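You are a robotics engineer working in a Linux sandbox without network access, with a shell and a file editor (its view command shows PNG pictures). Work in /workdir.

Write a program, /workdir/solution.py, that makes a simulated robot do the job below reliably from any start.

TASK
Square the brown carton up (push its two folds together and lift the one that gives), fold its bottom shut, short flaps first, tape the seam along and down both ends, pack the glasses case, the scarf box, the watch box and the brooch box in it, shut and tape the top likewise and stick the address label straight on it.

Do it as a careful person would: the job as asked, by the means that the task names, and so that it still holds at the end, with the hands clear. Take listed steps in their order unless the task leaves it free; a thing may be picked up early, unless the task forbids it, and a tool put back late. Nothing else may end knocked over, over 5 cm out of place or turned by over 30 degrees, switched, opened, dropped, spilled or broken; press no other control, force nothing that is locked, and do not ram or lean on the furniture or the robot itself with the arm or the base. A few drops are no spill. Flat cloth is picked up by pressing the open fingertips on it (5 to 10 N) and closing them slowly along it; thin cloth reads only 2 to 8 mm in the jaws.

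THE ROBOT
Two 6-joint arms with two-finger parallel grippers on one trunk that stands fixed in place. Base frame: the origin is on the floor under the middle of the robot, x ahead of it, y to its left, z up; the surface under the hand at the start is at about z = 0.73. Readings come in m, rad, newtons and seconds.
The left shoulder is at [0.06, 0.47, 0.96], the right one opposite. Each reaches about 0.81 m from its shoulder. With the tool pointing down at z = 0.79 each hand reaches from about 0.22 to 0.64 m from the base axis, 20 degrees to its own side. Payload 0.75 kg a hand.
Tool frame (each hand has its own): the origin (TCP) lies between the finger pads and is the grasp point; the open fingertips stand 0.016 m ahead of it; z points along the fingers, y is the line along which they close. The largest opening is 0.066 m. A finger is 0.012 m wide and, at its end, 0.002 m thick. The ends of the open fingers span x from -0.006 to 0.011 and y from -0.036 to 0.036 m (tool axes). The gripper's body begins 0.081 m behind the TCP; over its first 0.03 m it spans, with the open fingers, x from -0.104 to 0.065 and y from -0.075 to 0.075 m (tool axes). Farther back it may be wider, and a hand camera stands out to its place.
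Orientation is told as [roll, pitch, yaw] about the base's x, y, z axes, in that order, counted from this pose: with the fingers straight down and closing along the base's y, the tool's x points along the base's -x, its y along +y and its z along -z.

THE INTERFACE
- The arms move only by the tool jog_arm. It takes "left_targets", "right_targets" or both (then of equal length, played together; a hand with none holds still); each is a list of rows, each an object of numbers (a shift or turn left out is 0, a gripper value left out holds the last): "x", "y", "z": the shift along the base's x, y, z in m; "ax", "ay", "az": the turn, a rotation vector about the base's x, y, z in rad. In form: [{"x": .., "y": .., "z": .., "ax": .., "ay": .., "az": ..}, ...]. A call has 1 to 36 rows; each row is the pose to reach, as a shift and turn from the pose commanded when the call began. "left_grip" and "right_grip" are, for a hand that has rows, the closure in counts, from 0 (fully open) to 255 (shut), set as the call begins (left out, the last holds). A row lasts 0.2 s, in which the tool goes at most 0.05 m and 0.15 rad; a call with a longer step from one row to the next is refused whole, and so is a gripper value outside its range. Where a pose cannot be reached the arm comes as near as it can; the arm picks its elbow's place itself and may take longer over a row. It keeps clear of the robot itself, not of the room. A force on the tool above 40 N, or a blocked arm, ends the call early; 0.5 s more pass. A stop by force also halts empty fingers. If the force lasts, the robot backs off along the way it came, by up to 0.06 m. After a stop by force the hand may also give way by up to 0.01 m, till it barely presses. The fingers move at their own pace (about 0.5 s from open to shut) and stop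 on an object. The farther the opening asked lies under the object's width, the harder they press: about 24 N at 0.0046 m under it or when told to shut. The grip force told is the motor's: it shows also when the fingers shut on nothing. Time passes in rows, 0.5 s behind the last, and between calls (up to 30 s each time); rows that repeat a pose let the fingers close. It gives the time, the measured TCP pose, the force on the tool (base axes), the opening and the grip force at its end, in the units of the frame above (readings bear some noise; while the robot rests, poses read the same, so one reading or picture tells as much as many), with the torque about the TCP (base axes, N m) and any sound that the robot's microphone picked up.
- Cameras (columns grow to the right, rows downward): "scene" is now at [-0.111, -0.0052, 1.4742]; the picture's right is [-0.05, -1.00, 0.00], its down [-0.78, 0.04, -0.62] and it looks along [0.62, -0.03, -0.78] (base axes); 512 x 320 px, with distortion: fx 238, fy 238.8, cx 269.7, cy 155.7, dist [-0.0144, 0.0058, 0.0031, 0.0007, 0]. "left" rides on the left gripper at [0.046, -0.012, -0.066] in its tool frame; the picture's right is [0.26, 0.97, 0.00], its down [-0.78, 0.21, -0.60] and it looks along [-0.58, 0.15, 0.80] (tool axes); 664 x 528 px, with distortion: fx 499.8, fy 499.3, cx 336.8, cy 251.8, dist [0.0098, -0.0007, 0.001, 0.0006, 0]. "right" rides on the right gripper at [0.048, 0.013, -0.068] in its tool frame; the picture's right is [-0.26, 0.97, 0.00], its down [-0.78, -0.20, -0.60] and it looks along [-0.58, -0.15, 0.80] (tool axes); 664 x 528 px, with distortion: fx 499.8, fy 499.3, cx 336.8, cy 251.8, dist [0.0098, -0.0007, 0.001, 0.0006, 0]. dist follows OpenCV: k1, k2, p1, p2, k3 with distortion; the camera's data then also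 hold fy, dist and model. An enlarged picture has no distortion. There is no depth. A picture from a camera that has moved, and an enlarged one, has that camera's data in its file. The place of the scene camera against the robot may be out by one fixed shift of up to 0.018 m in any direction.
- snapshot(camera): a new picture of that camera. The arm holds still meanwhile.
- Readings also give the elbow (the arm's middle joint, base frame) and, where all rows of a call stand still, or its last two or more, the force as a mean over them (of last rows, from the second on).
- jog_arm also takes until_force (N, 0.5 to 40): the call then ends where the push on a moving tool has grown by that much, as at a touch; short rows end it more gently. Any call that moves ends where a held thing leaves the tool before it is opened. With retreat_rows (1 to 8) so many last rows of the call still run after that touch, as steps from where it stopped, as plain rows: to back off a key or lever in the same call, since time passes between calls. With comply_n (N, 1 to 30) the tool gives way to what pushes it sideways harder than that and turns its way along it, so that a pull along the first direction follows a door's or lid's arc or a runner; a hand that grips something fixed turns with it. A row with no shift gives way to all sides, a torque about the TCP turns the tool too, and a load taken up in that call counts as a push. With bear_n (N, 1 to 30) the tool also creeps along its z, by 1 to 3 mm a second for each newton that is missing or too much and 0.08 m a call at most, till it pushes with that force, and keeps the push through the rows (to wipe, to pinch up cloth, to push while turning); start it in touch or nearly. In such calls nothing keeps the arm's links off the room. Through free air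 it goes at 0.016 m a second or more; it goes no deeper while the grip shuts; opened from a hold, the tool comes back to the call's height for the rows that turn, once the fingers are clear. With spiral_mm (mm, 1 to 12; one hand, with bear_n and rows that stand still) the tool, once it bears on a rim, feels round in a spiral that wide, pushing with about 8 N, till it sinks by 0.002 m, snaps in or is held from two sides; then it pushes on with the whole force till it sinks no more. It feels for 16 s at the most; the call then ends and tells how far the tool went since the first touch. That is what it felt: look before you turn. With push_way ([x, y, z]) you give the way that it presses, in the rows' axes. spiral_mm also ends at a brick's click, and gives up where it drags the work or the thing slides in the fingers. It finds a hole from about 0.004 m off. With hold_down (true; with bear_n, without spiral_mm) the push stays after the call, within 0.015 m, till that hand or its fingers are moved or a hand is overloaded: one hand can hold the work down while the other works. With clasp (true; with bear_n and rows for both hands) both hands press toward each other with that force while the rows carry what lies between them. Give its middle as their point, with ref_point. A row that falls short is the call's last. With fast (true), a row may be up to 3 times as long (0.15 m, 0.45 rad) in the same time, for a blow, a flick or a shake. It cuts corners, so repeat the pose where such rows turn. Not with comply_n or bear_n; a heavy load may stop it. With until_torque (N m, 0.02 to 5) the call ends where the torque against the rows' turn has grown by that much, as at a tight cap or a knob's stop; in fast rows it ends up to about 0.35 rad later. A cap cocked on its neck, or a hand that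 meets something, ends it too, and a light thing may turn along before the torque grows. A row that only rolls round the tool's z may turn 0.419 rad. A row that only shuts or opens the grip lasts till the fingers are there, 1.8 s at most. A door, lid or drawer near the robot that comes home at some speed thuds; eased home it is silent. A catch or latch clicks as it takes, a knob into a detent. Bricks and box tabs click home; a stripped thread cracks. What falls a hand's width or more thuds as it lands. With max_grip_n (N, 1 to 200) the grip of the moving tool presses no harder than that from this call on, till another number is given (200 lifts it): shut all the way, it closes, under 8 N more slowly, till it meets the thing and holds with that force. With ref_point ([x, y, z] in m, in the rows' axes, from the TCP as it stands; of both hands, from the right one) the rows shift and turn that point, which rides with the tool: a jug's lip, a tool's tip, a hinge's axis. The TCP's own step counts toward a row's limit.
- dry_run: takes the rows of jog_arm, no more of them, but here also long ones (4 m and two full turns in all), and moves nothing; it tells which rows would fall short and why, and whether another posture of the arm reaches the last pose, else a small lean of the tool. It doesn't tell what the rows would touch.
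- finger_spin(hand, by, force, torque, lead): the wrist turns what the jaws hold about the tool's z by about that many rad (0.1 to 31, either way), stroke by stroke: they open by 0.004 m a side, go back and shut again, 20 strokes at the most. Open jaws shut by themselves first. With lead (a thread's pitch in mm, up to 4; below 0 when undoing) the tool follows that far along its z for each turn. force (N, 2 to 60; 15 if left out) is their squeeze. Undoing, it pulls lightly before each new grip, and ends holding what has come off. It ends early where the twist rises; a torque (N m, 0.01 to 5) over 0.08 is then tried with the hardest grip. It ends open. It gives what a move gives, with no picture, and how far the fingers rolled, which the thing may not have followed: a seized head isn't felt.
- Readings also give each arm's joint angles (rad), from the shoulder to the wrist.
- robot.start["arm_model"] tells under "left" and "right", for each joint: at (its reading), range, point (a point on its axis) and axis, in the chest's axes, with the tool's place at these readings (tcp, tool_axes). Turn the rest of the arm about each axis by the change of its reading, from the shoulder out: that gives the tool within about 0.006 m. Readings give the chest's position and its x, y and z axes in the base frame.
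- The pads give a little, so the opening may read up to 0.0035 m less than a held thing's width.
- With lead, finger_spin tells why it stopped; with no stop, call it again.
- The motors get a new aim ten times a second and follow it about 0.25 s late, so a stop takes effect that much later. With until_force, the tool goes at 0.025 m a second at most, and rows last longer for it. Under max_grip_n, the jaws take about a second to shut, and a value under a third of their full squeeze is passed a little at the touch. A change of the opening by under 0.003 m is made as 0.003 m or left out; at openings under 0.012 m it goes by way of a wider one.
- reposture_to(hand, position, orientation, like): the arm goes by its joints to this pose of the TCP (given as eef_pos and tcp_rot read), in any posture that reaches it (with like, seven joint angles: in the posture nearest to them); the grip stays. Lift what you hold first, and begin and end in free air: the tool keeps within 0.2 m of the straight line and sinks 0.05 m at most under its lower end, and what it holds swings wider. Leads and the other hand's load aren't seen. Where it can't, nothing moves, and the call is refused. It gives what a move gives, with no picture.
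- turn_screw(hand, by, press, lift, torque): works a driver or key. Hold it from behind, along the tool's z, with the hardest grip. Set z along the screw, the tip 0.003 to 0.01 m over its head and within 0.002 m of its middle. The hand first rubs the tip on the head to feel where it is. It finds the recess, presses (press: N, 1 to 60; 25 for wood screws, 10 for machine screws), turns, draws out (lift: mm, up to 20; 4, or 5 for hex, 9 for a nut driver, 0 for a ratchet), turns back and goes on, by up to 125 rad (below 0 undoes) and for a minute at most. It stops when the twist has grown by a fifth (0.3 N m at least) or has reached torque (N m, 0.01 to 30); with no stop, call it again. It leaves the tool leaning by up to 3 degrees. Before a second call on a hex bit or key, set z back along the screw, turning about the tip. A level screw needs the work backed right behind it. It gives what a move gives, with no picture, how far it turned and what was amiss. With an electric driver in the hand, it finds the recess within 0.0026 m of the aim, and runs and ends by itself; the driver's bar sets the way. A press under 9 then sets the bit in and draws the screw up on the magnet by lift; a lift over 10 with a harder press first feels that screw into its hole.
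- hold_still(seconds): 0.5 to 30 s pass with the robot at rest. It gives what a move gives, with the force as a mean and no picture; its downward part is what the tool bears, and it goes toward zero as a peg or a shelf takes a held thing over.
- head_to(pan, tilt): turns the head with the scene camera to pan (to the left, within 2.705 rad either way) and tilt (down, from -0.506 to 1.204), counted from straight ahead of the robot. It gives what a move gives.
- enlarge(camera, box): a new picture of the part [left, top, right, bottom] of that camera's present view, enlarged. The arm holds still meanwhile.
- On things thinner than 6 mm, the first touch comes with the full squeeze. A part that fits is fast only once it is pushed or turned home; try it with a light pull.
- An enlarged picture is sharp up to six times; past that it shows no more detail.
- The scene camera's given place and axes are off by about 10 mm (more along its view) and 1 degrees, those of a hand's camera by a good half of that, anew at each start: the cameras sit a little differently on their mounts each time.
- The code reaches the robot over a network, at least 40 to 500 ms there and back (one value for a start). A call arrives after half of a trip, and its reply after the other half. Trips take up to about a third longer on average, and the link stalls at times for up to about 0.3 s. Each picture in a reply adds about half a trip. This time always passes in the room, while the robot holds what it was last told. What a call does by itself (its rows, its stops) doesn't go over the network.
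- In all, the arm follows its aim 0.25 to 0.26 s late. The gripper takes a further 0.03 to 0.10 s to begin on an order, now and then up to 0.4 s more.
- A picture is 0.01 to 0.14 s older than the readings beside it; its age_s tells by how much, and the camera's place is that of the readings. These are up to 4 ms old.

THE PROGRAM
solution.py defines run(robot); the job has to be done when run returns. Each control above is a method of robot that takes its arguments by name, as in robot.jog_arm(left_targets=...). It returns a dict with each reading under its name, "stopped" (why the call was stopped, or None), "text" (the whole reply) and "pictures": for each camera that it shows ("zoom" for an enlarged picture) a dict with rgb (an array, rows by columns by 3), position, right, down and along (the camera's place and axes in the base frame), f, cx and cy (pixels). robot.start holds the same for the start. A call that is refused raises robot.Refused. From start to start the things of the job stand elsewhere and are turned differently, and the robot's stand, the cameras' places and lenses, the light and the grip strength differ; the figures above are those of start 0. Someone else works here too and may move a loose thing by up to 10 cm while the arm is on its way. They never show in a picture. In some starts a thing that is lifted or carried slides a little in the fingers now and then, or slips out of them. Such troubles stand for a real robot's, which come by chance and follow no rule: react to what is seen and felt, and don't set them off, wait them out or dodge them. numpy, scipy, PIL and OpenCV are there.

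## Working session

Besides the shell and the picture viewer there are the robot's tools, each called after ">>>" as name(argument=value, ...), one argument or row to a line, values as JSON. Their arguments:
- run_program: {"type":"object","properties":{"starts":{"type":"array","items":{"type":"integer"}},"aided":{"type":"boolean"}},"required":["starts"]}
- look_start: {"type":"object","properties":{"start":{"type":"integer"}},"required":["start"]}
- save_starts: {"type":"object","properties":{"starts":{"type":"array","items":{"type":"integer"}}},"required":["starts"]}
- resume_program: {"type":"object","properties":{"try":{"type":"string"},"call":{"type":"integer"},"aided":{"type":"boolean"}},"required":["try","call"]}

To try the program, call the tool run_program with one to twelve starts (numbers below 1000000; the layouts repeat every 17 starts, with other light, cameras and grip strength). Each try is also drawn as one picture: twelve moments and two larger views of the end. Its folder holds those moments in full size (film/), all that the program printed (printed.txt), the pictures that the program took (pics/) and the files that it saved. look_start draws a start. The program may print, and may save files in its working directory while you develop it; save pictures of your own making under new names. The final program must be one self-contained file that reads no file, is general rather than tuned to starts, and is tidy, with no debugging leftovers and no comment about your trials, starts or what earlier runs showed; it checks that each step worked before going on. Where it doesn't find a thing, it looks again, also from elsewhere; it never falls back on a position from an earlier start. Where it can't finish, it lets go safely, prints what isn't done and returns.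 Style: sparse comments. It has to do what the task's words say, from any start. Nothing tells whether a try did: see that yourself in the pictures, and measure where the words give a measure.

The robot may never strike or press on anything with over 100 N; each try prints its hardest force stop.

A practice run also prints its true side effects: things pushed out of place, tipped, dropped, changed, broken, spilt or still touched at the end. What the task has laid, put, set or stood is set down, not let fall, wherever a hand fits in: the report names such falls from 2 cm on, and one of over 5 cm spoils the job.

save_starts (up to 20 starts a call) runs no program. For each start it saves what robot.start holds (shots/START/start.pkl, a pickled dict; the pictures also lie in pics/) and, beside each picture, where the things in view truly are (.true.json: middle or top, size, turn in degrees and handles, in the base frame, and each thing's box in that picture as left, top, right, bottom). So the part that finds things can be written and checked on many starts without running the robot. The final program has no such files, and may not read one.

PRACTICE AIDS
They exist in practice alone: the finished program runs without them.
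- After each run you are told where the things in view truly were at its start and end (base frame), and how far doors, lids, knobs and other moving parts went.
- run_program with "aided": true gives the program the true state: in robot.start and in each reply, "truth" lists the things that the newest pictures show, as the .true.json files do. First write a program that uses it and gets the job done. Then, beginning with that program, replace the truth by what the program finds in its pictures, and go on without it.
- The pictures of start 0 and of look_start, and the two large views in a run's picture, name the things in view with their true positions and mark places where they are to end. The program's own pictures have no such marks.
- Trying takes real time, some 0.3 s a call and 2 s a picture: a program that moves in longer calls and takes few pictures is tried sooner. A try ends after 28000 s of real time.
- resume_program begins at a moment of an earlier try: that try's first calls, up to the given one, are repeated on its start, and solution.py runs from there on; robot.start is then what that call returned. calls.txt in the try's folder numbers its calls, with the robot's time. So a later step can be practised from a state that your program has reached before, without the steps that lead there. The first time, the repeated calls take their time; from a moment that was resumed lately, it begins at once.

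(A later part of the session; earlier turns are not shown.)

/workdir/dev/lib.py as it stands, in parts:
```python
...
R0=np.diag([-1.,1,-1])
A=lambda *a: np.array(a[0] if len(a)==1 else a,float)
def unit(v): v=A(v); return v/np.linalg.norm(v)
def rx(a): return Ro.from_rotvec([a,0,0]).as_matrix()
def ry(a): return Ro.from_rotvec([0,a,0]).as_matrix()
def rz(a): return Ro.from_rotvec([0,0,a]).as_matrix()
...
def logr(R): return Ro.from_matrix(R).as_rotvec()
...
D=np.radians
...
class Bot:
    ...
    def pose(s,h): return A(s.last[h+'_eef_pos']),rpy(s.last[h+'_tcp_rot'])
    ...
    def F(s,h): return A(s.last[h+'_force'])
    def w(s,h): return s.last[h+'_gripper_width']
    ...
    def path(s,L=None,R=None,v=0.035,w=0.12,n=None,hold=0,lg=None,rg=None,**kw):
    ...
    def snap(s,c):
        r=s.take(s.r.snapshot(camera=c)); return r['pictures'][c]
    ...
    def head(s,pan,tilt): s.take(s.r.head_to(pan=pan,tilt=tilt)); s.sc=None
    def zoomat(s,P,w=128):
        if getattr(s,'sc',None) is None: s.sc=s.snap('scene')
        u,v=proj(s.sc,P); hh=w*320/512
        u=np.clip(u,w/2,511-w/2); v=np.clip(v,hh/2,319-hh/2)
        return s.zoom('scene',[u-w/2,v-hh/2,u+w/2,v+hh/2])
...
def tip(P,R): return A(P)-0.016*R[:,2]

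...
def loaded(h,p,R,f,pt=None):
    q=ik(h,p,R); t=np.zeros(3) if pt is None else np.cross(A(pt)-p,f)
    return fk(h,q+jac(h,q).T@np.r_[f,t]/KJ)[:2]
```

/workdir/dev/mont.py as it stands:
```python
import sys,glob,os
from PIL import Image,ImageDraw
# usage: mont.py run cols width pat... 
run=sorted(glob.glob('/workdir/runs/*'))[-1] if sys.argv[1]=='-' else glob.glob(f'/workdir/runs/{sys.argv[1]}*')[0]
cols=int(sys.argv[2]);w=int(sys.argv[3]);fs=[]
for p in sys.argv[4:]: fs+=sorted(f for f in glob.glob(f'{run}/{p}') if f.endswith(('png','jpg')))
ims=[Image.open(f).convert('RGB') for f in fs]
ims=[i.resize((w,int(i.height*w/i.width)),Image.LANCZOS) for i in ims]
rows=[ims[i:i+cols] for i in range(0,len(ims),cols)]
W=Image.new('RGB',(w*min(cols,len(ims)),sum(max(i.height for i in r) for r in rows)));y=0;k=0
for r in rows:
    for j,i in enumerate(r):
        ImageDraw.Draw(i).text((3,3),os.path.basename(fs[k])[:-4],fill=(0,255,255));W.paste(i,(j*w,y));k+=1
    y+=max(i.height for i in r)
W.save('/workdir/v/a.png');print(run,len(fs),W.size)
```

>>> run_program(
  starts=[1],
  aided=true,
)

```text
start 1: the program ran to its end; ended at 28 s after 21 calls; force stops 0; side effects: tape gun is still touched; picture: runs/016_start1/film.png
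truly, at the start (base frame, m): brown carton middle [0.437, -0.145, 0.732], turned -90.0 degrees; glasses case middle [0.403, 0.105, 0.748], turned -89.0 degrees; brown carton inside top [0.392, -0.145, 0.818], turned -90.0 degrees; scarf box middle [0.487, 0.105, 0.745], turned -92.0 degrees; watch box middle [0.303, 0.233, 0.75], turned -132.0 degrees; brooch box middle [0.282, 0.145, 0.744], turned -100.0 degrees; address label middle [0.6, 0.115, 0.805], turned -90.0 degrees; brown carton back bottom flap middle [0.343, -0.315, 0.742], turned to 0.0 degrees (shut 90.0, open 0.0); brown carton back wall middle [0.437, -0.315, 0.742], turned to 178.0 degrees (shut 90.0, open 0.0); brown carton front bottom flap middle [0.343, -0.145, 0.732], turned to 0.0 degrees (shut 90.0, open 0.0); brown carton left bottom flap middle [0.347, -0.11, 0.739], turned to 0.0 degrees (shut 90.0, open 0.0); brown carton left wall middle [0.437, -0.11, 0.739], turned to 2.0 degrees (shut 90.0, open 0.0); brown carton back top flap middle [0.531, -0.315, 0.742], turned to 0.0 degrees (shut 90.0, open 0.0); brown carton front top flap middle [0.531, -0.145, 0.732], turned to 0.0 degrees (shut 90.0, open 0.0); brown carton left top flap middle [0.527, -0.11, 0.739], turned to 0.0 degrees (shut 90.0, open 0.0); red tape gun middle [0.451, -0.566, 0.759], turned 10.0 degrees
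truly, at the end (base frame, m): brown carton middle [0.437, -0.145, 0.732], turned -90.0 degrees; glasses case middle [0.403, 0.105, 0.748], turned -89.0 degrees; brown carton inside top [0.392, -0.145, 0.818], turned -90.0 degrees; scarf box middle [0.487, 0.105, 0.745], turned -92.0 degrees; watch box middle [0.303, 0.233, 0.75], turned -132.0 degrees; brooch box middle [0.282, 0.145, 0.744], turned -100.0 degrees; address label middle [0.6, 0.115, 0.805], turned -90.0 degrees; red tape gun middle [0.425, -0.311, 0.947], turned 23.0 degrees; brown carton back bottom flap middle [0.343, -0.315, 0.742], turned to 0.0 degrees (shut 90.0, open 0.0); brown carton back wall middle [0.437, -0.315, 0.742], turned to 178.0 degrees (shut 90.0, open 0.0); brown carton back top flap middle [0.531, -0.315, 0.742], turned to 0.0 degrees (shut 90.0, open 0.0); brown carton front bottom flap middle [0.343, -0.145, 0.732], turned to 0.0 degrees (shut 90.0, open 0.0); brown carton left bottom flap middle [0.347, -0.11, 0.739], turned to 0.0 degrees (shut 90.0, open 0.0); brown carton left wall middle [0.437, -0.11, 0.739], turned to 2.0 degrees (shut 90.0, open 0.0); brown carton front top flap middle [0.531, -0.145, 0.732], turned to 0.0 degrees (shut 90.0, open 0.0); brown carton left top flap middle [0.527, -0.11, 0.739], turned to 0.0 degrees (shut 90.0, open 0.0)
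truly, parts that move: brown carton back bottom flap turns from 90 (shut) to 0 (open) degrees: 0 at the start, 0 to 0 on the way, 0 at the end; brown carton back wall turns from 90 (shut) to 0 (open) degrees: 178 at the start, 178 to 178 on the way, 178 at the end; brown carton front bottom flap turns from 90 (shut) to 0 (open) degrees: 0 at the start, 0 to 0 on the way, 0 at the end; brown carton left bottom flap turns from 90 (shut) to 0 (open) degrees: 0 at the start, 0 to 0 on the way, 0 at the end; brown carton left wall turns from 90 (shut) to 0 (open) degrees: 2 at the start, 2 to 2 on the way, 2 at the end; brown carton back top flap turns from 90 (shut) to 0 (open) degrees: 0 at the start, 0 to 0 on the way, 0 at the end; brown carton front top flap turns from 90 (shut) to 0 (open) degrees: 0 at the start, 0 to 0 on the way, 0 at the end; brown carton left top flap turns from 90 (shut) to 0 (open) degrees: 0 at the start, 0 to 0 on the way, 0 at the end
   >> stopped in row 2 (right hand): touch
[5] touch r p=[ 0.397 -0.593 0.748] e=[0 0 0] er=[0 0 0] F=[-1 1 4] w=0.0557
[7] grip r p=[ 0.396 -0.592 0.748] e=[-1 1 -3] er=[0 0 0] F=[ 2 -1 -1] w=0.0211
33.0
   gun [0.451, -0.567, 0.759] 11.0 0 [-0.0584  0.0158 -0.0105] [ 0.0341 -0.0025 -0.0109]
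[11] lift r p=[ 0.391 -0.59  0.839] e=[ -6  3 -12] er=[1 2 0] F=[ 0 1 -8] w=0.0206
   gun [0.45, -0.561, 0.837] 11.0 13 [-0.0633  0.0188  0.0013] [ 0.0277  0.0005 -0.0174]
[14] rolled r p=[ 0.361 -0.301 0.969] e=[ 1 -1 -1] er=[-2 3 -0] F=[ 0 -1 -2] w=0.0206
   gun [0.439, -0.314, 0.997] 8.0 84 [-0.0766  0.0321 -0.0134] [ 0.0141  0.0077 -0.0295]
[18] pitched r p=[ 0.36 -0.301 0.98 ] e=[ 1 -1 -9] er=[-2 4 0] F=[-1 -0 -8] w=0.0206
   gun [0.425, -0.311, 0.947] 23.0 100 [-0.059   0.0427 -0.0093] [ 0.0295  0.0162 -0.0319]
```

```bash
cd /workdir; rm runs/016*/pics/000*; python3 dev/mont.py - 4 384  'pics/*zoom*' 'pics/*right*'
```

```text
/workdir/runs/016_start1 8 (1536, 545)
```

View /workdir/v/a.png

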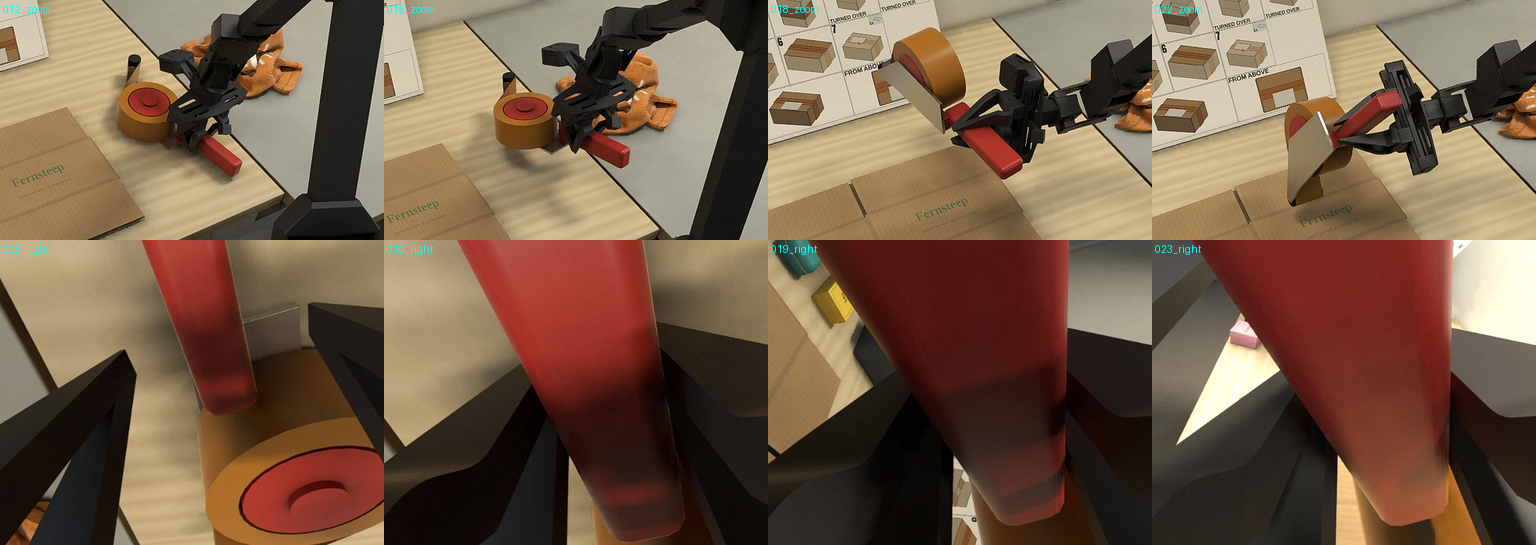

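```bash
cd /workdir; cat >> dev/lib.py <<'E'
def gunpose(b):
    g=b.truth['red tape gun']; p,M=b.pose('right'); c=A(g['centre']); hd=A(g['handles'][0])
    d=unit(M.T@(c-hd)); G0=np.diag([-1.,1,-1]); a0=np.arctan2(0.017,0.0934)
    G=ry(np.arctan2(d[2],-d[0]))@G0@rz(np.arcsin(d[1])-a0)
    return M.T@(hd-p)+G@A(0.228,-0.043,0),G
E
cat > dev/step.py <<'E'
from lib import *
def run(robot):
    b=Bot(robot)
    b.head(-0.3,0.85); b.snap('scene')
    o,G=gunpose(b); print(o,np.degrees(logr(G@R0)))
    def go(P,al,f=(0,0,0),**kw):
        R=ry(D(al))@rx(D(90))@G.T; p=A(P)-R@o
        return b.path(R=[loaded('right',p,R,A(f),P)],**kw)
    def st(tag):
        o2,G2=gunpose(b); p,M=b.pose('right'); P=p+M@o2; U=M@G2
        print('  ',tag,'roller',P.round(3),'alpha',np.degrees(np.arcsin(-U[2,0])).round(),'w',U[:,2].round(2),'F',b.F('right').round(),b.w('right'))
    def look(tag):
        b.zoomat((0.46,-0.3,0.78),110); st(tag)
    RL=rx(D(-30))@R0
    b.go('left',tip((0.44,-0.08,0.77),RL),RL,g=255); b.go('left',d=(0,0,-0.05),until_force=6); b.go('left',d=(0,0,-0.01))
    go((0.53,-0.33,0.79),60); look('above')
    b.go('right',d=(0,0,-0.06),until_force=4); look('touch')
    b.go('right',d=(0,0,-0.006)); look('press')
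    for k in range(3):
        b.go('right',d=(-0.04,0,0),v=0.008); look('roll')
    b.go('right',d=(0,0,0.04),v=0.008); look('lift')
    b.go('right',d=(-0.03,0,0.02),v=0.008); look('lift')
    print([t for t in b.truth if 'tape' in t])
E
```

```text
(no output)
```

>>> resume_program(
  try="runs/016_start1",
  call=21,
  aided=true,
)

```text
start 1: the program ran to its end; ended at 56 s after 22 calls; force stops 0; side effects: carton left is still touched; tape gun is still touched; picture: runs/017_start1/film.png
truly, at the start (base frame, m): brown carton middle [0.437, -0.145, 0.732], turned -90.0 degrees; glasses case middle [0.403, 0.105, 0.748], turned -89.0 degrees; brown carton inside top [0.392, -0.145, 0.818], turned -90.0 degrees; scarf box middle [0.487, 0.105, 0.745], turned -92.0 degrees; watch box middle [0.303, 0.233, 0.75], turned -132.0 degrees; brooch box middle [0.282, 0.145, 0.744], turned -100.0 degrees; address label middle [0.6, 0.115, 0.805], turned -90.0 degrees; brown carton back bottom flap middle [0.343, -0.315, 0.742], turned to 0.0 degrees (shut 90.0, open 0.0); brown carton back wall middle [0.437, -0.315, 0.742], turned to 178.0 degrees (shut 90.0, open 0.0); brown carton front bottom flap middle [0.343, -0.145, 0.732], turned to 0.0 degrees (shut 90.0, open 0.0); brown carton left bottom flap middle [0.347, -0.11, 0.739], turned to 0.0 degrees (shut 90.0, open 0.0); brown carton left wall middle [0.437, -0.11, 0.739], turned to 2.0 degrees (shut 90.0, open 0.0); brown carton back top flap middle [0.531, -0.315, 0.742], turned to 0.0 degrees (shut 90.0, open 0.0); brown carton front top flap middle [0.531, -0.145, 0.732], turned to 0.0 degrees (shut 90.0, open 0.0); brown carton left top flap middle [0.527, -0.11,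 0.739], turned to 0.0 degrees (shut 90.0, open 0.0); red tape gun middle [0.451, -0.566, 0.759], turned 10.0 degrees
truly, at the end (base frame, m): brown carton middle [0.438, -0.147, 0.732], turned -90.0 degrees; glasses case middle [0.403, 0.105, 0.748], turned -89.0 degrees; brown carton inside top [0.394, -0.147, 0.818], turned -90.0 degrees; scarf box middle [0.487, 0.105, 0.745], turned -92.0 degrees; watch box middle [0.303, 0.233, 0.75], turned -132.0 degrees; brooch box middle [0.282, 0.145, 0.744], turned -100.0 degrees; address label middle [0.6, 0.115, 0.805], turned -90.0 degrees; brown carton left wall middle [0.439, -0.112, 0.739], turned to 2.0 degrees (shut 90.0, open 0.0); red tape gun middle [0.363, -0.331, 0.958], turned -2.0 degrees; brown carton left top flap middle [0.529, -0.112, 0.739], turned to 0.0 degrees (shut 90.0, open 0.0); brown carton left bottom flap middle [0.349, -0.111, 0.739], turned to 0.0 degrees (shut 90.0, open 0.0); brown carton front top flap middle [0.532, -0.147, 0.732], turned to 0.0 degrees (shut 90.0, open 0.0); brown carton front bottom flap middle [0.345, -0.147, 0.732], turned to 0.0 degrees (shut 90.0, open 0.0); brown carton back wall middle [0.438, -0.317, 0.742], turned to 178.0 degrees (shut 90.0, open 0.0); brown carton back top flap middle [0.531, -0.317, 0.741], turned to 0.4 degrees (shut 90.0, open 0.0); brown carton back bottom flap middle [0.344, -0.316, 0.742], turned to 0.0 degrees (shut 90.0, open 0.0)
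truly, parts that move: brown carton back bottom flap turns from 90 (shut) to 0 (open) degrees: 0 at the start, 0 to 0 on the way, 0 at the end; brown carton back wall turns from 90 (shut) to 0 (open) degrees: 178 at the start, 178 to 178 on the way, 178 at the end; brown carton front bottom flap turns from 90 (shut) to 0 (open) degrees: 0 at the start, 0 to 0 on the way, 0 at the end; brown carton left bottom flap turns from 90 (shut) to 0 (open) degrees: 0 at the start, 0 to 0 on the way, 0 at the end; brown carton left wall turns from 90 (shut) to 0 (open) degrees: 2 at the start, 2 to 2 on the way, 2 at the end; brown carton back top flap turns from 90 (shut) to 0 (open) degrees: 0 at the start, 0 to 0.5 on the way, 0.4 at the end; brown carton front top flap turns from 90 (shut) to 0 (open) degrees: 0 at the start, 0 to 0 on the way, 0 at the end; brown carton left top flap turns from 90 (shut) to 0 (open) degrees: 0 at the start, 0 to 0 on the way, 0 at the end
state 27.9 1.9
[-0.1941 -0.0045  0.0254] [-0.707  14.3315 -5.6188]
   >> stopped in row 2 (left hand): touch
   above roller [ 0.504 -0.333  0.772] alpha 66.0 w [ 0. -1.  0.] F [-4. -0. -3.] 0.0206
   >> stopped in row 1 (right hand): touch
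   touch roller [ 0.512 -0.335  0.757] alpha 65.0 w [ 0.01 -1.    0.  ] F [-0.  0.  1.] 0.0206
   press roller [ 0.513 -0.336  0.757] alpha 65.0 w [-0.   -1.    0.01] F [ 0. -1.  1.] 0.0206
   roll roller [ 0.487 -0.334  0.757] alpha 62.0 w [ 0.   -1.    0.01] F [ 5. -1.  2.] 0.0206
   roll roller [ 0.446 -0.334  0.757] alpha 63.0 w [ 0.   -1.    0.01] F [ 4. -0.  0.] 0.0206
   roll roller [ 0.408 -0.335  0.757] alpha 62.0 w [-0.01 -1.    0.02] F [ 4. -0.  0.] 0.0206
   lift roller [ 0.388 -0.334  0.785] alpha 66.0 w [-0.01 -1.    0.02] F [-0.  0. -7.] 0.0206
   lift roller [ 0.365 -0.332  0.811] alpha 65.0 w [-0.   -1.    0.01] F [ 5. -0. -6.] 0.0206
['red tape gun']
```

```bash
cd /workdir; python3 dev/mont.py - 4 384  'pics/*zoom*'
```

```text
/workdir/runs/017_start1 8 (1536, 480)
```

View /workdir/v/a.png

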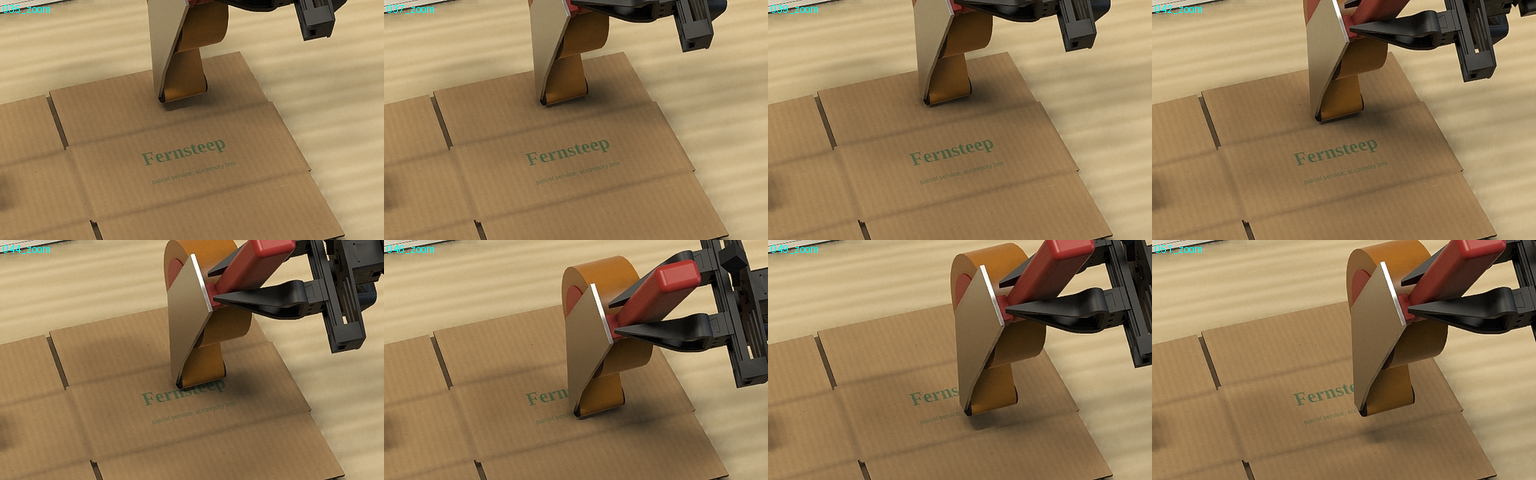

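```bash
cd /workdir; ls; cat dev/lib.py; cat dev/step.py; ls runs
```

```text
dev
pics
runs
shots
solution.py
start0
state
v
import numpy as np, time, pickle
from scipy.spatial.transform import Rotation as Ro
np.set_printoptions(precision=4,suppress=True,linewidth=160)
R0=np.diag([-1.,1,-1])
A=lambda *a: np.array(a[0] if len(a)==1 else a,float)
def unit(v): v=A(v); return v/np.linalg.norm(v)
def rx(a): return Ro.from_rotvec([a,0,0]).as_matrix()
def ry(a): return Ro.from_rotvec([0,a,0]).as_matrix()
def rz(a): return Ro.from_rotvec([0,0,a]).as_matrix()
def rv(v): return Ro.from_rotvec(v).as_matrix()
def logr(R): return Ro.from_matrix(R).as_rotvec()
def rpy(r): return Ro.from_euler('xyz',r).as_matrix()@R0
def torpy(R): return Ro.from_matrix(R@R0.T).as_euler('xyz')
D=np.radians
def frame(z,y=None,x=None):
    z=unit(z)
    if y is not None:
        y=A(y); y=unit(y-z*(y@z)); x=np.cross(y,z)
    else:
        x=A(x); x=unit(x-z*(x@z)); y=np.cross(z,x)
    return np.c_[x,y,z]
SH={'left':A(0.06,0.47,0.96),'right':A(0.06,-0.47,0.96)}
SG={'left':-1,'right':1}
LO=A(-3.054,-1.815,0.035,-3.054,-1.832,-3.054);HI=A(3.054,1.2217,3.106,3.054,2.199,3.054)
def fk(h,q):
    s=SG[h]; R=rz(s*q[0])@ry(q[1]); e=SH[h]+R@A(0.0595,0,0.3); R=R@ry(q[2]); w=e+R@A(0,0,0.3)
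    R=R@rz(s*q[3])@ry(q[4])@rz(s*q[5]); return w+0.2*R[:,2],R,e,w
def ik(h,p,R,flip=False):
    s=SG[h]; w=A(p)-0.2*R[:,2]-SH[h]; a=np.arctan2(w[1],w[0]); r=np.hypot(w[0],w[1]); d=np.hypot(r,w[2])
    L1=np.hypot(.0595,.3); o=np.arctan2(.0595,.3); c=(d*d-L1*L1-.09)/(2*L1*.3)
    if abs(c)>1: return None
    b=np.arccos(c); t=np.arctan2(r,w[2])-np.arctan2(.3*np.sin(b),L1+.3*np.cos(b))
    q1=t-o; q2=b+o
    M=(rz(a)@ry(q1+q2)).T@R
    q4=np.arccos(np.clip(M[2,2],-1,1)); q3=np.arctan2(M[1,2],M[0,2]); q5=np.arctan2(M[2,1],-M[2,0])
    if flip:
        q4=-q4; q3=(q3+2*np.pi)%(2*np.pi)-np.pi; q5=(q5+2*np.pi)%(2*np.pi)-np.pi
    return A(s*a,q1,q2,s*q3,q4,s*q5)
def ok(h,p,R,flip=False,m=0.03):
    q=ik(h,p,R,flip); return q is not None and bool(np.all(q>LO+m) and np.all(q<HI-m))
CAM={'left':(A(0.046,-0.012,-0.066),unit([-0.58,0.15,0.80])),'right':(A(0.048,0.013,-0.068),unit([-0.58,-0.15,0.80]))}
def proj(p,P):
    d=np.atleast_2d(A(P))-p['position']; z=d@p['along']; x=d@p['right']/z; y=d@p['down']/z
    if 'dist' in p:
        k1,k2,p1,p2,k3=p['dist']; r=x*x+y*y; g=1+k1*r+k2*r*r+k3*r**3
        x,y=x*g+2*p1*x*y+p2*(r+2*x*x),y*g+p1*(r+2*y*y)+2*p2*x*y
    o=np.c_[p['cx']+p['f']*x,p['cy']+p.get('fy',p['f'])*y]
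    return o[0] if np.ndim(P)==1 else o
class Bot:
    def __init__(s,robot):
        s.r=robot; s.last=robot.start; s.cmd={}; s.truth={}; s.n=0
        s.take(robot.start); s.n=0
        for h in SH: s.cmd[h]=s.pose(h)
        s.t0=time.time(); s.mem={}
        import os,glob
        if s.last['time']>0:
            me=A(s.last['time'],*s.last['left_eef_pos'],*s.last['right_eef_pos']); c=[]
            for f in glob.glob('/workdir/state/*.pkl'):
                k=A([float(x) for x in os.path.basename(f)[:-4].split('_')]); d=np.abs(k-me)
                if d[1:].max()<0.006 and -0.5<me[0]-k[0]<20: c.append((d[1:].max()*1000+d[0],f))
            if c: s.cmd,s.mem=pickle.load(open(min(c)[1],'rb')); print('state',me[0],round(min(c)[0],1))
            else: print('NO STATE',me)
    def key(s): return '/workdir/state/%s.pkl'%'_'.join(map(str,[s.last['time'],*s.last['left_eef_pos'],*s.last['right_eef_pos']]))
    def save(s):
        pickle.dump((s.cmd,s.mem),open(s.key(),'wb'))
        with open('log.pkl','ab') as f: pickle.dump((dict(s.cmd),{k:v for k,v in s.last.items() if k!='pictures'}),f)
    def take(s,r):
        s.n+=1
        if 'left_eef_pos' in r: s.last=r
        for t in r.get('truth',[]) or []: s.truth[t['name']]=t
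        return r
    def pose(s,h): return A(s.last[h+'_eef_pos']),rpy(s.last[h+'_tcp_rot'])
    def q(s,h): return np.delete(A(s.last[h+'_joint angles']),2)
    def F(s,h): return A(s.last[h+'_force'])
    def w(s,h): return s.last[h+'_gripper_width']
    def say(s,tag='',hs=('left','right')):
        for h in hs:
            p,R=s.pose(h)
            print(f"[{s.n}] {tag} {h[0]} p={p.round(3)} e={((p-s.cmd[h][0])*1000).round()} er={np.degrees(logr(R@s.cmd[h][1].T)).round()} F={s.F(h).round()} w={s.w(h)}".replace(". "," ").replace(".]","]").replace("  "," "))
    def path(s,L=None,R=None,v=0.035,w=0.12,n=None,hold=0,lg=None,rg=None,**kw):
        W={h:[(A(p),M) for p,M in x] for h,x in (('left',L),('right',R)) if x is not None}
        K=max(len(x) for x in W.values()); rows={h:[] for h in W}; cur={h:s.cmd[h] for h in W}
        for k in range(K):
            tg={h:W[h][min(k,len(W[h])-1)] for h in W}
            m=n or max(1,*[int(np.ceil(max(np.linalg.norm(tg[h][0]-cur[h][0])/v,np.linalg.norm(logr(tg[h][1]@cur[h][1].T))/w)-1e-6)) for h in W])
            for h in W:
                d=logr(tg[h][1]@cur[h][1].T)
                rows[h]+=[(cur[h][0]+(tg[h][0]-cur[h][0])*(i+1)/m,rv(d*(i+1)/m)@cur[h][1]) for i in range(m)]
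            cur=tg
        for h in W: rows[h]+=[rows[h][-1]]*hold
        N=len(next(iter(rows.values()))); i=0
        while i<N:
            j=min(N,i+36)
            for h in W:
                for k in range(i,j):
                    if np.linalg.norm(logr(rows[h][k][1]@s.cmd[h][1].T))>2.9: j=k; break
            a=dict(kw)
            for h in W:
                p0,M0=s.cmd[h]
                a[h+'_targets']=[dict(zip(('x','y','z','ax','ay','az'),map(float,np.r_[p-p0,logr(M@M0.T)]))) for p,M in rows[h][i:j]]
            if lg is not None: a['left_grip']=int(lg)
            if rg is not None: a['right_grip']=int(rg)
            r=s.take(s.r.jog_arm(**a))
            extra=[l for l in r['text'].split('\n') if not l.startswith(('time','left_','right_','chest','head','left joints','right joints','stops so far'))]
            if extra: print('   >>',' | '.join(extra).replace('the force on the tool changed by as much as was asked; the commanded pose now lies on the row\'s line, as far along as the tool got','touch')[:260])
            if r['stopped'] or 'bear_n' in kw or 'comply_n' in kw:
                for h in W: s.cmd[h]=s.pose(h)
                s.save()
                if r['stopped']: return r
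            else:
                for h in W: s.cmd[h]=rows[h][j-1]
            s.save(); i=j
        return r
    def go(s,h,p=None,R=None,g=None,d=None,**kw):
        p=s.cmd[h][0] if p is None else A(p); R=s.cmd[h][1] if R is None else R
        if d is not None: p=p+A(d)
        if not (ok(h,p,R,m=0) or ok(h,p,R,True,m=0)): print('   UNREACHABLE',h,p,ik(h,p,R))
        return s.path(L=[(p,R)],lg=g,**kw) if h=='left' else s.path(R=[(p,R)],rg=g,**kw)
    def grip(s,h,g,n=4,**kw): return s.go(h,g=g,n=n,**kw)
    def snap(s,c):
        r=s.take(s.r.snapshot(camera=c)); return r['pictures'][c]
    def zoom(s,c,box):
        r=s.take(s.r.enlarge(camera=c,box=[int(x) for x in box])); return r['pictures']['zoom']
    def head(s,pan,tilt): s.take(s.r.head_to(pan=pan,tilt=tilt)); s.sc=None
    def zoomat(s,P,w=128):
        if getattr(s,'sc',None) is None: s.sc=s.snap('scene')
        u,v=proj(s.sc,P); hh=w*320/512
        u=np.clip(u,w/2,511-w/2); v=np.clip(v,hh/2,319-hh/2)
        return s.zoom('scene',[u-w/2,v-hh/2,u+w/2,v+hh/2])
    def hold(s,t): return s.take(s.r.hold_still(seconds=t))
    def lookpose(s,h,P,dirn,dist,ytool):
        c,a=CAM[h]; T=frame(a,y=[0,1,0]); R=frame(dirn,y=ytool)@T.T
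        return A(P)-unit(dirn)*dist-R@c,R
    def carton(s,all=False):
        o=[]
        for n,t in s.truth.items():
            if 'now' in t: o.append(f"{n.replace('brown carton ','').replace(' flap','').replace('bottom','B').replace('top','T')}:{t['now']:.0f}")
        c=s.truth.get('brown carton',{})
        print('   carton',c.get('centre'),c.get('yaw'),c.get('tilt'),' '.join(sorted(o)))
def loadpic(f):
    import json; from PIL import Image
    p={k:(A(v) if isinstance(v,list) else v) for k,v in json.load(open(f[:-4]+'.json')).items()}
    p['rgb']=np.array(Image.open(f).convert('RGB')); return p
def ortho(p,x0,x1,y0,y1,z,s):
    import cv2
    X,Y=np.meshgrid(np.arange(x1,x0,-s),np.arange(y1,y0,-s),indexing='ij')
    uv=proj(p,np.c_[X.ravel(),Y.ravel(),np.full(X.size,z)]).reshape(*X.shape,2).astype(np.float32)
    return cv2.remap(p['rgb'],uv[...,0],uv[...,1],cv2.INTER_CUBIC)

def tip(P,R): return A(P)-0.016*R[:,2]

def readlog(run):
    import glob
    f=open(glob.glob(f'/workdir/runs/{run}*')[0]+'/log.pkl','rb'); o=[]
    while True:
        try: o.append(pickle.load(f))
        except EOFError: return o
def jac(h,q):
    p,R,_,_=fk(h,q); J=np.zeros((6,6))
    for i in range(6):
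        d=np.zeros(6); d[i]=1e-5; p2,R2,_,_=fk(h,q+d); J[:,i]=np.r_[p2-p,logr(R2@R.T)]/1e-5
    return J
KJ=A(62,220,200,20,40,15)
def loaded(h,p,R,f,pt=None):
    q=ik(h,p,R); t=np.zeros(3) if pt is None else np.cross(A(pt)-p,f)
    return fk(h,q+jac(h,q).T@np.r_[f,t]/KJ)[:2]
def gunpose(b):
    g=b.truth['red tape gun']; p,M=b.pose('right'); c=A(g['centre']); hd=A(g['handles'][0])
    d=unit(M.T@(c-hd)); G0=np.diag([-1.,1,-1]); a0=np.arctan2(0.017,0.0934)
    G=ry(np.arctan2(d[2],-d[0]))@G0@rz(np.arcsin(d[1])-a0)
    return M.T@(hd-p)+G@A(0.228,-0.043,0),G
from lib import *
def run(robot):
    b=Bot(robot)
    b.head(-0.3,0.85); b.snap('scene')
    o,G=gunpose(b); print(o,np.degrees(logr(G@R0)))
    def go(P,al,f=(0,0,0),**kw):
        R=ry(D(al))@rx(D(90))@G.T; p=A(P)-R@o
        return b.path(R=[loaded('right',p,R,A(f),P)],**kw)
    def st(tag):
        o2,G2=gunpose(b); p,M=b.pose('right'); P=p+M@o2; U=M@G2
        print('  ',tag,'roller',P.round(3),'alpha',np.degrees(np.arcsin(-U[2,0])).round(),'w',U[:,2].round(2),'F',b.F('right').round(),b.w('right'))
    def look(tag):
        b.zoomat((0.46,-0.3,0.78),110); st(tag)
    RL=rx(D(-30))@R0
    b.go('left',tip((0.44,-0.08,0.77),RL),RL,g=255); b.go('left',d=(0,0,-0.05),until_force=6); b.go('left',d=(0,0,-0.01))
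    go((0.53,-0.33,0.79),60); look('above')
    b.go('right',d=(0,0,-0.06),until_force=4); look('touch')
    b.go('right',d=(0,0,-0.006)); look('press')
    for k in range(3):
        b.go('right',d=(-0.04,0,0),v=0.008); look('roll')
    b.go('right',d=(0,0,0.04),v=0.008); look('lift')
    b.go('right',d=(-0.03,0,0.02),v=0.008); look('lift')
    print([t for t in b.truth if 'tape' in t])
002_start1
003_start1
004_start1
005_start1
006_start1
007_start1
008_start1
009_start1
010_start1
011_start1
012_start1
013_start1
014_start1
015_start1
016_start1
017_start1
```

```bash
cd /workdir; ls runs/017_start1 runs/017_start1/pics; cat runs/017_start1/calls.txt | tail -50; cat runs/017_start1/printed.txt | tail -40; cat dev/mont.py
```

```text
runs/017_start1:
calls.txt
film
film.png
log.pkl
pics
printed.txt
solution.py

runs/017_start1/pics:
026_right.json
026_right.png
028_scene.json
028_scene.png
034_scene.json
034_scene.png
035_zoom.json
035_zoom.png
037_zoom.json
037_zoom.png
039_zoom.json
039_zoom.png
042_zoom.json
042_zoom.png
044_zoom.json
044_zoom.png
046_zoom.json
046_zoom.png
049_zoom.json
049_zoom.png
051_zoom.json
051_zoom.png
1 1.6 s head_to
2 4.6 s jog_arm
3 6.1 s jog_arm
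4 6.5 s snapshot
5 10.0 s jog_arm
6 11.1 s jog_arm
7 13.1 s jog_arm
8 13.5 s snapshot
9 14.0 s snapshot
10 14.6 s enlarge
11 17.0 s jog_arm
12 17.4 s snapshot
13 17.9 s enlarge
14 22.1 s jog_arm
15 22.5 s snapshot
16 23.0 s enlarge
17 23.6 s snapshot
18 26.4 s jog_arm
19 26.8 s snapshot
20 27.3 s enlarge
21 27.9 s snapshot
22 29.7 s head_to
23 30.1 s snapshot
24 33.7 s jog_arm
25 36.1 s jog_arm
26 37.1 s jog_arm
27 38.6 s jog_arm
28 39.0 s snapshot
29 39.5 s enlarge
30 41.6 s jog_arm
31 42.0 s enlarge
32 43.3 s jog_arm
33 43.6 s enlarge
34 45.7 s jog_arm
35 46.0 s enlarge
36 48.1 s jog_arm
37 48.5 s enlarge
38 50.5 s jog_arm
39 50.9 s enlarge
40 52.9 s jog_arm
41 53.3 s enlarge
42 55.3 s jog_arm
43 55.7 s enlarge
state 27.9 1.9
[-0.1941 -0.0045  0.0254] [-0.707  14.3315 -5.6188]
   >> stopped in row 2 (left hand): touch
   above roller [ 0.504 -0.333  0.772] alpha 66.0 w [ 0. -1.  0.] F [-4. -0. -3.] 0.0206
   >> stopped in row 1 (right hand): touch
   touch roller [ 0.512 -0.335  0.757] alpha 65.0 w [ 0.01 -1.    0.  ] F [-0.  0.  1.] 0.0206
   press roller [ 0.513 -0.336  0.757] alpha 65.0 w [-0.   -1.    0.01] F [ 0. -1.  1.] 0.0206
   roll roller [ 0.487 -0.334  0.757] alpha 62.0 w [ 0.   -1.    0.01] F [ 5. -1.  2.] 0.0206
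   roll roller [ 0.446 -0.334  0.757] alpha 63.0 w [ 0.   -1.    0.01] F [ 4. -0.  0.] 0.0206
   roll roller [ 0.408 -0.335  0.757] alpha 62.0 w [-0.01 -1.    0.02] F [ 4. -0.  0.] 0.0206
   lift roller [ 0.388 -0.334  0.785] alpha 66.0 w [-0.01 -1.    0.02] F [-0.  0. -7.] 0.0206
   lift roller [ 0.365 -0.332  0.811] alpha 65.0 w [-0.   -1.    0.01] F [ 5. -0. -6.] 0.0206
['red tape gun']
import sys,glob,os
from PIL import Image,ImageDraw
# usage: mont.py run cols width pat... 
run=sorted(glob.glob('/workdir/runs/*'))[-1] if sys.argv[1]=='-' else glob.glob(f'/workdir/runs/{sys.argv[1]}*')[0]
cols=int(sys.argv[2]);w=int(sys.argv[3]);fs=[]
for p in sys.argv[4:]: fs+=sorted(f for f in glob.glob(f'{run}/{p}') if f.endswith(('png','jpg')))
ims=[Image.open(f).convert('RGB') for f in fs]
ims=[i.resize((w,int(i.height*w/i.width)),Image.LANCZOS) for i in ims]
rows=[ims[i:i+cols] for i in range(0,len(ims),cols)]
W=Image.new('RGB',(w*min(cols,len(ims)),sum(max(i.height for i in r) for r in rows)));y=0;k=0
for r in rows:
    for j,i in enumerate(r):
        ImageDraw.Draw(i).text((3,3),os.path.basename(fs[k])[:-4],fill=(0,255,255));W.paste(i,(j*w,y));k+=1
    y+=max(i.height for i in r)
W.save('/workdir/v/a.png');print(run,len(fs),W.size)
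```

View /workdir/start0/pics/000_scene.png

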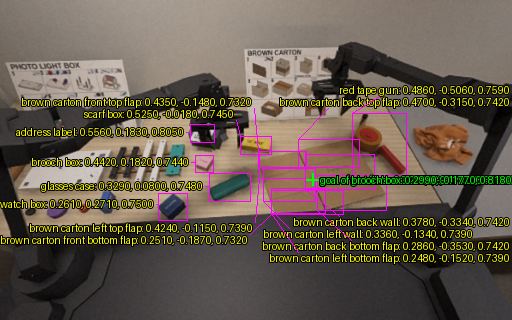

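```bash
cd /workdir; python3 dev/mont.py 017 2 640 'pics/037*' 'pics/042*' 'pics/046*' 'pics/051*'; ls v; ls runs/0*/pics | grep -c png
```

```text
/workdir/runs/017_start1 4 (1280, 800)
a.png
ov0.png
ov1.png
ov2.png
146
```

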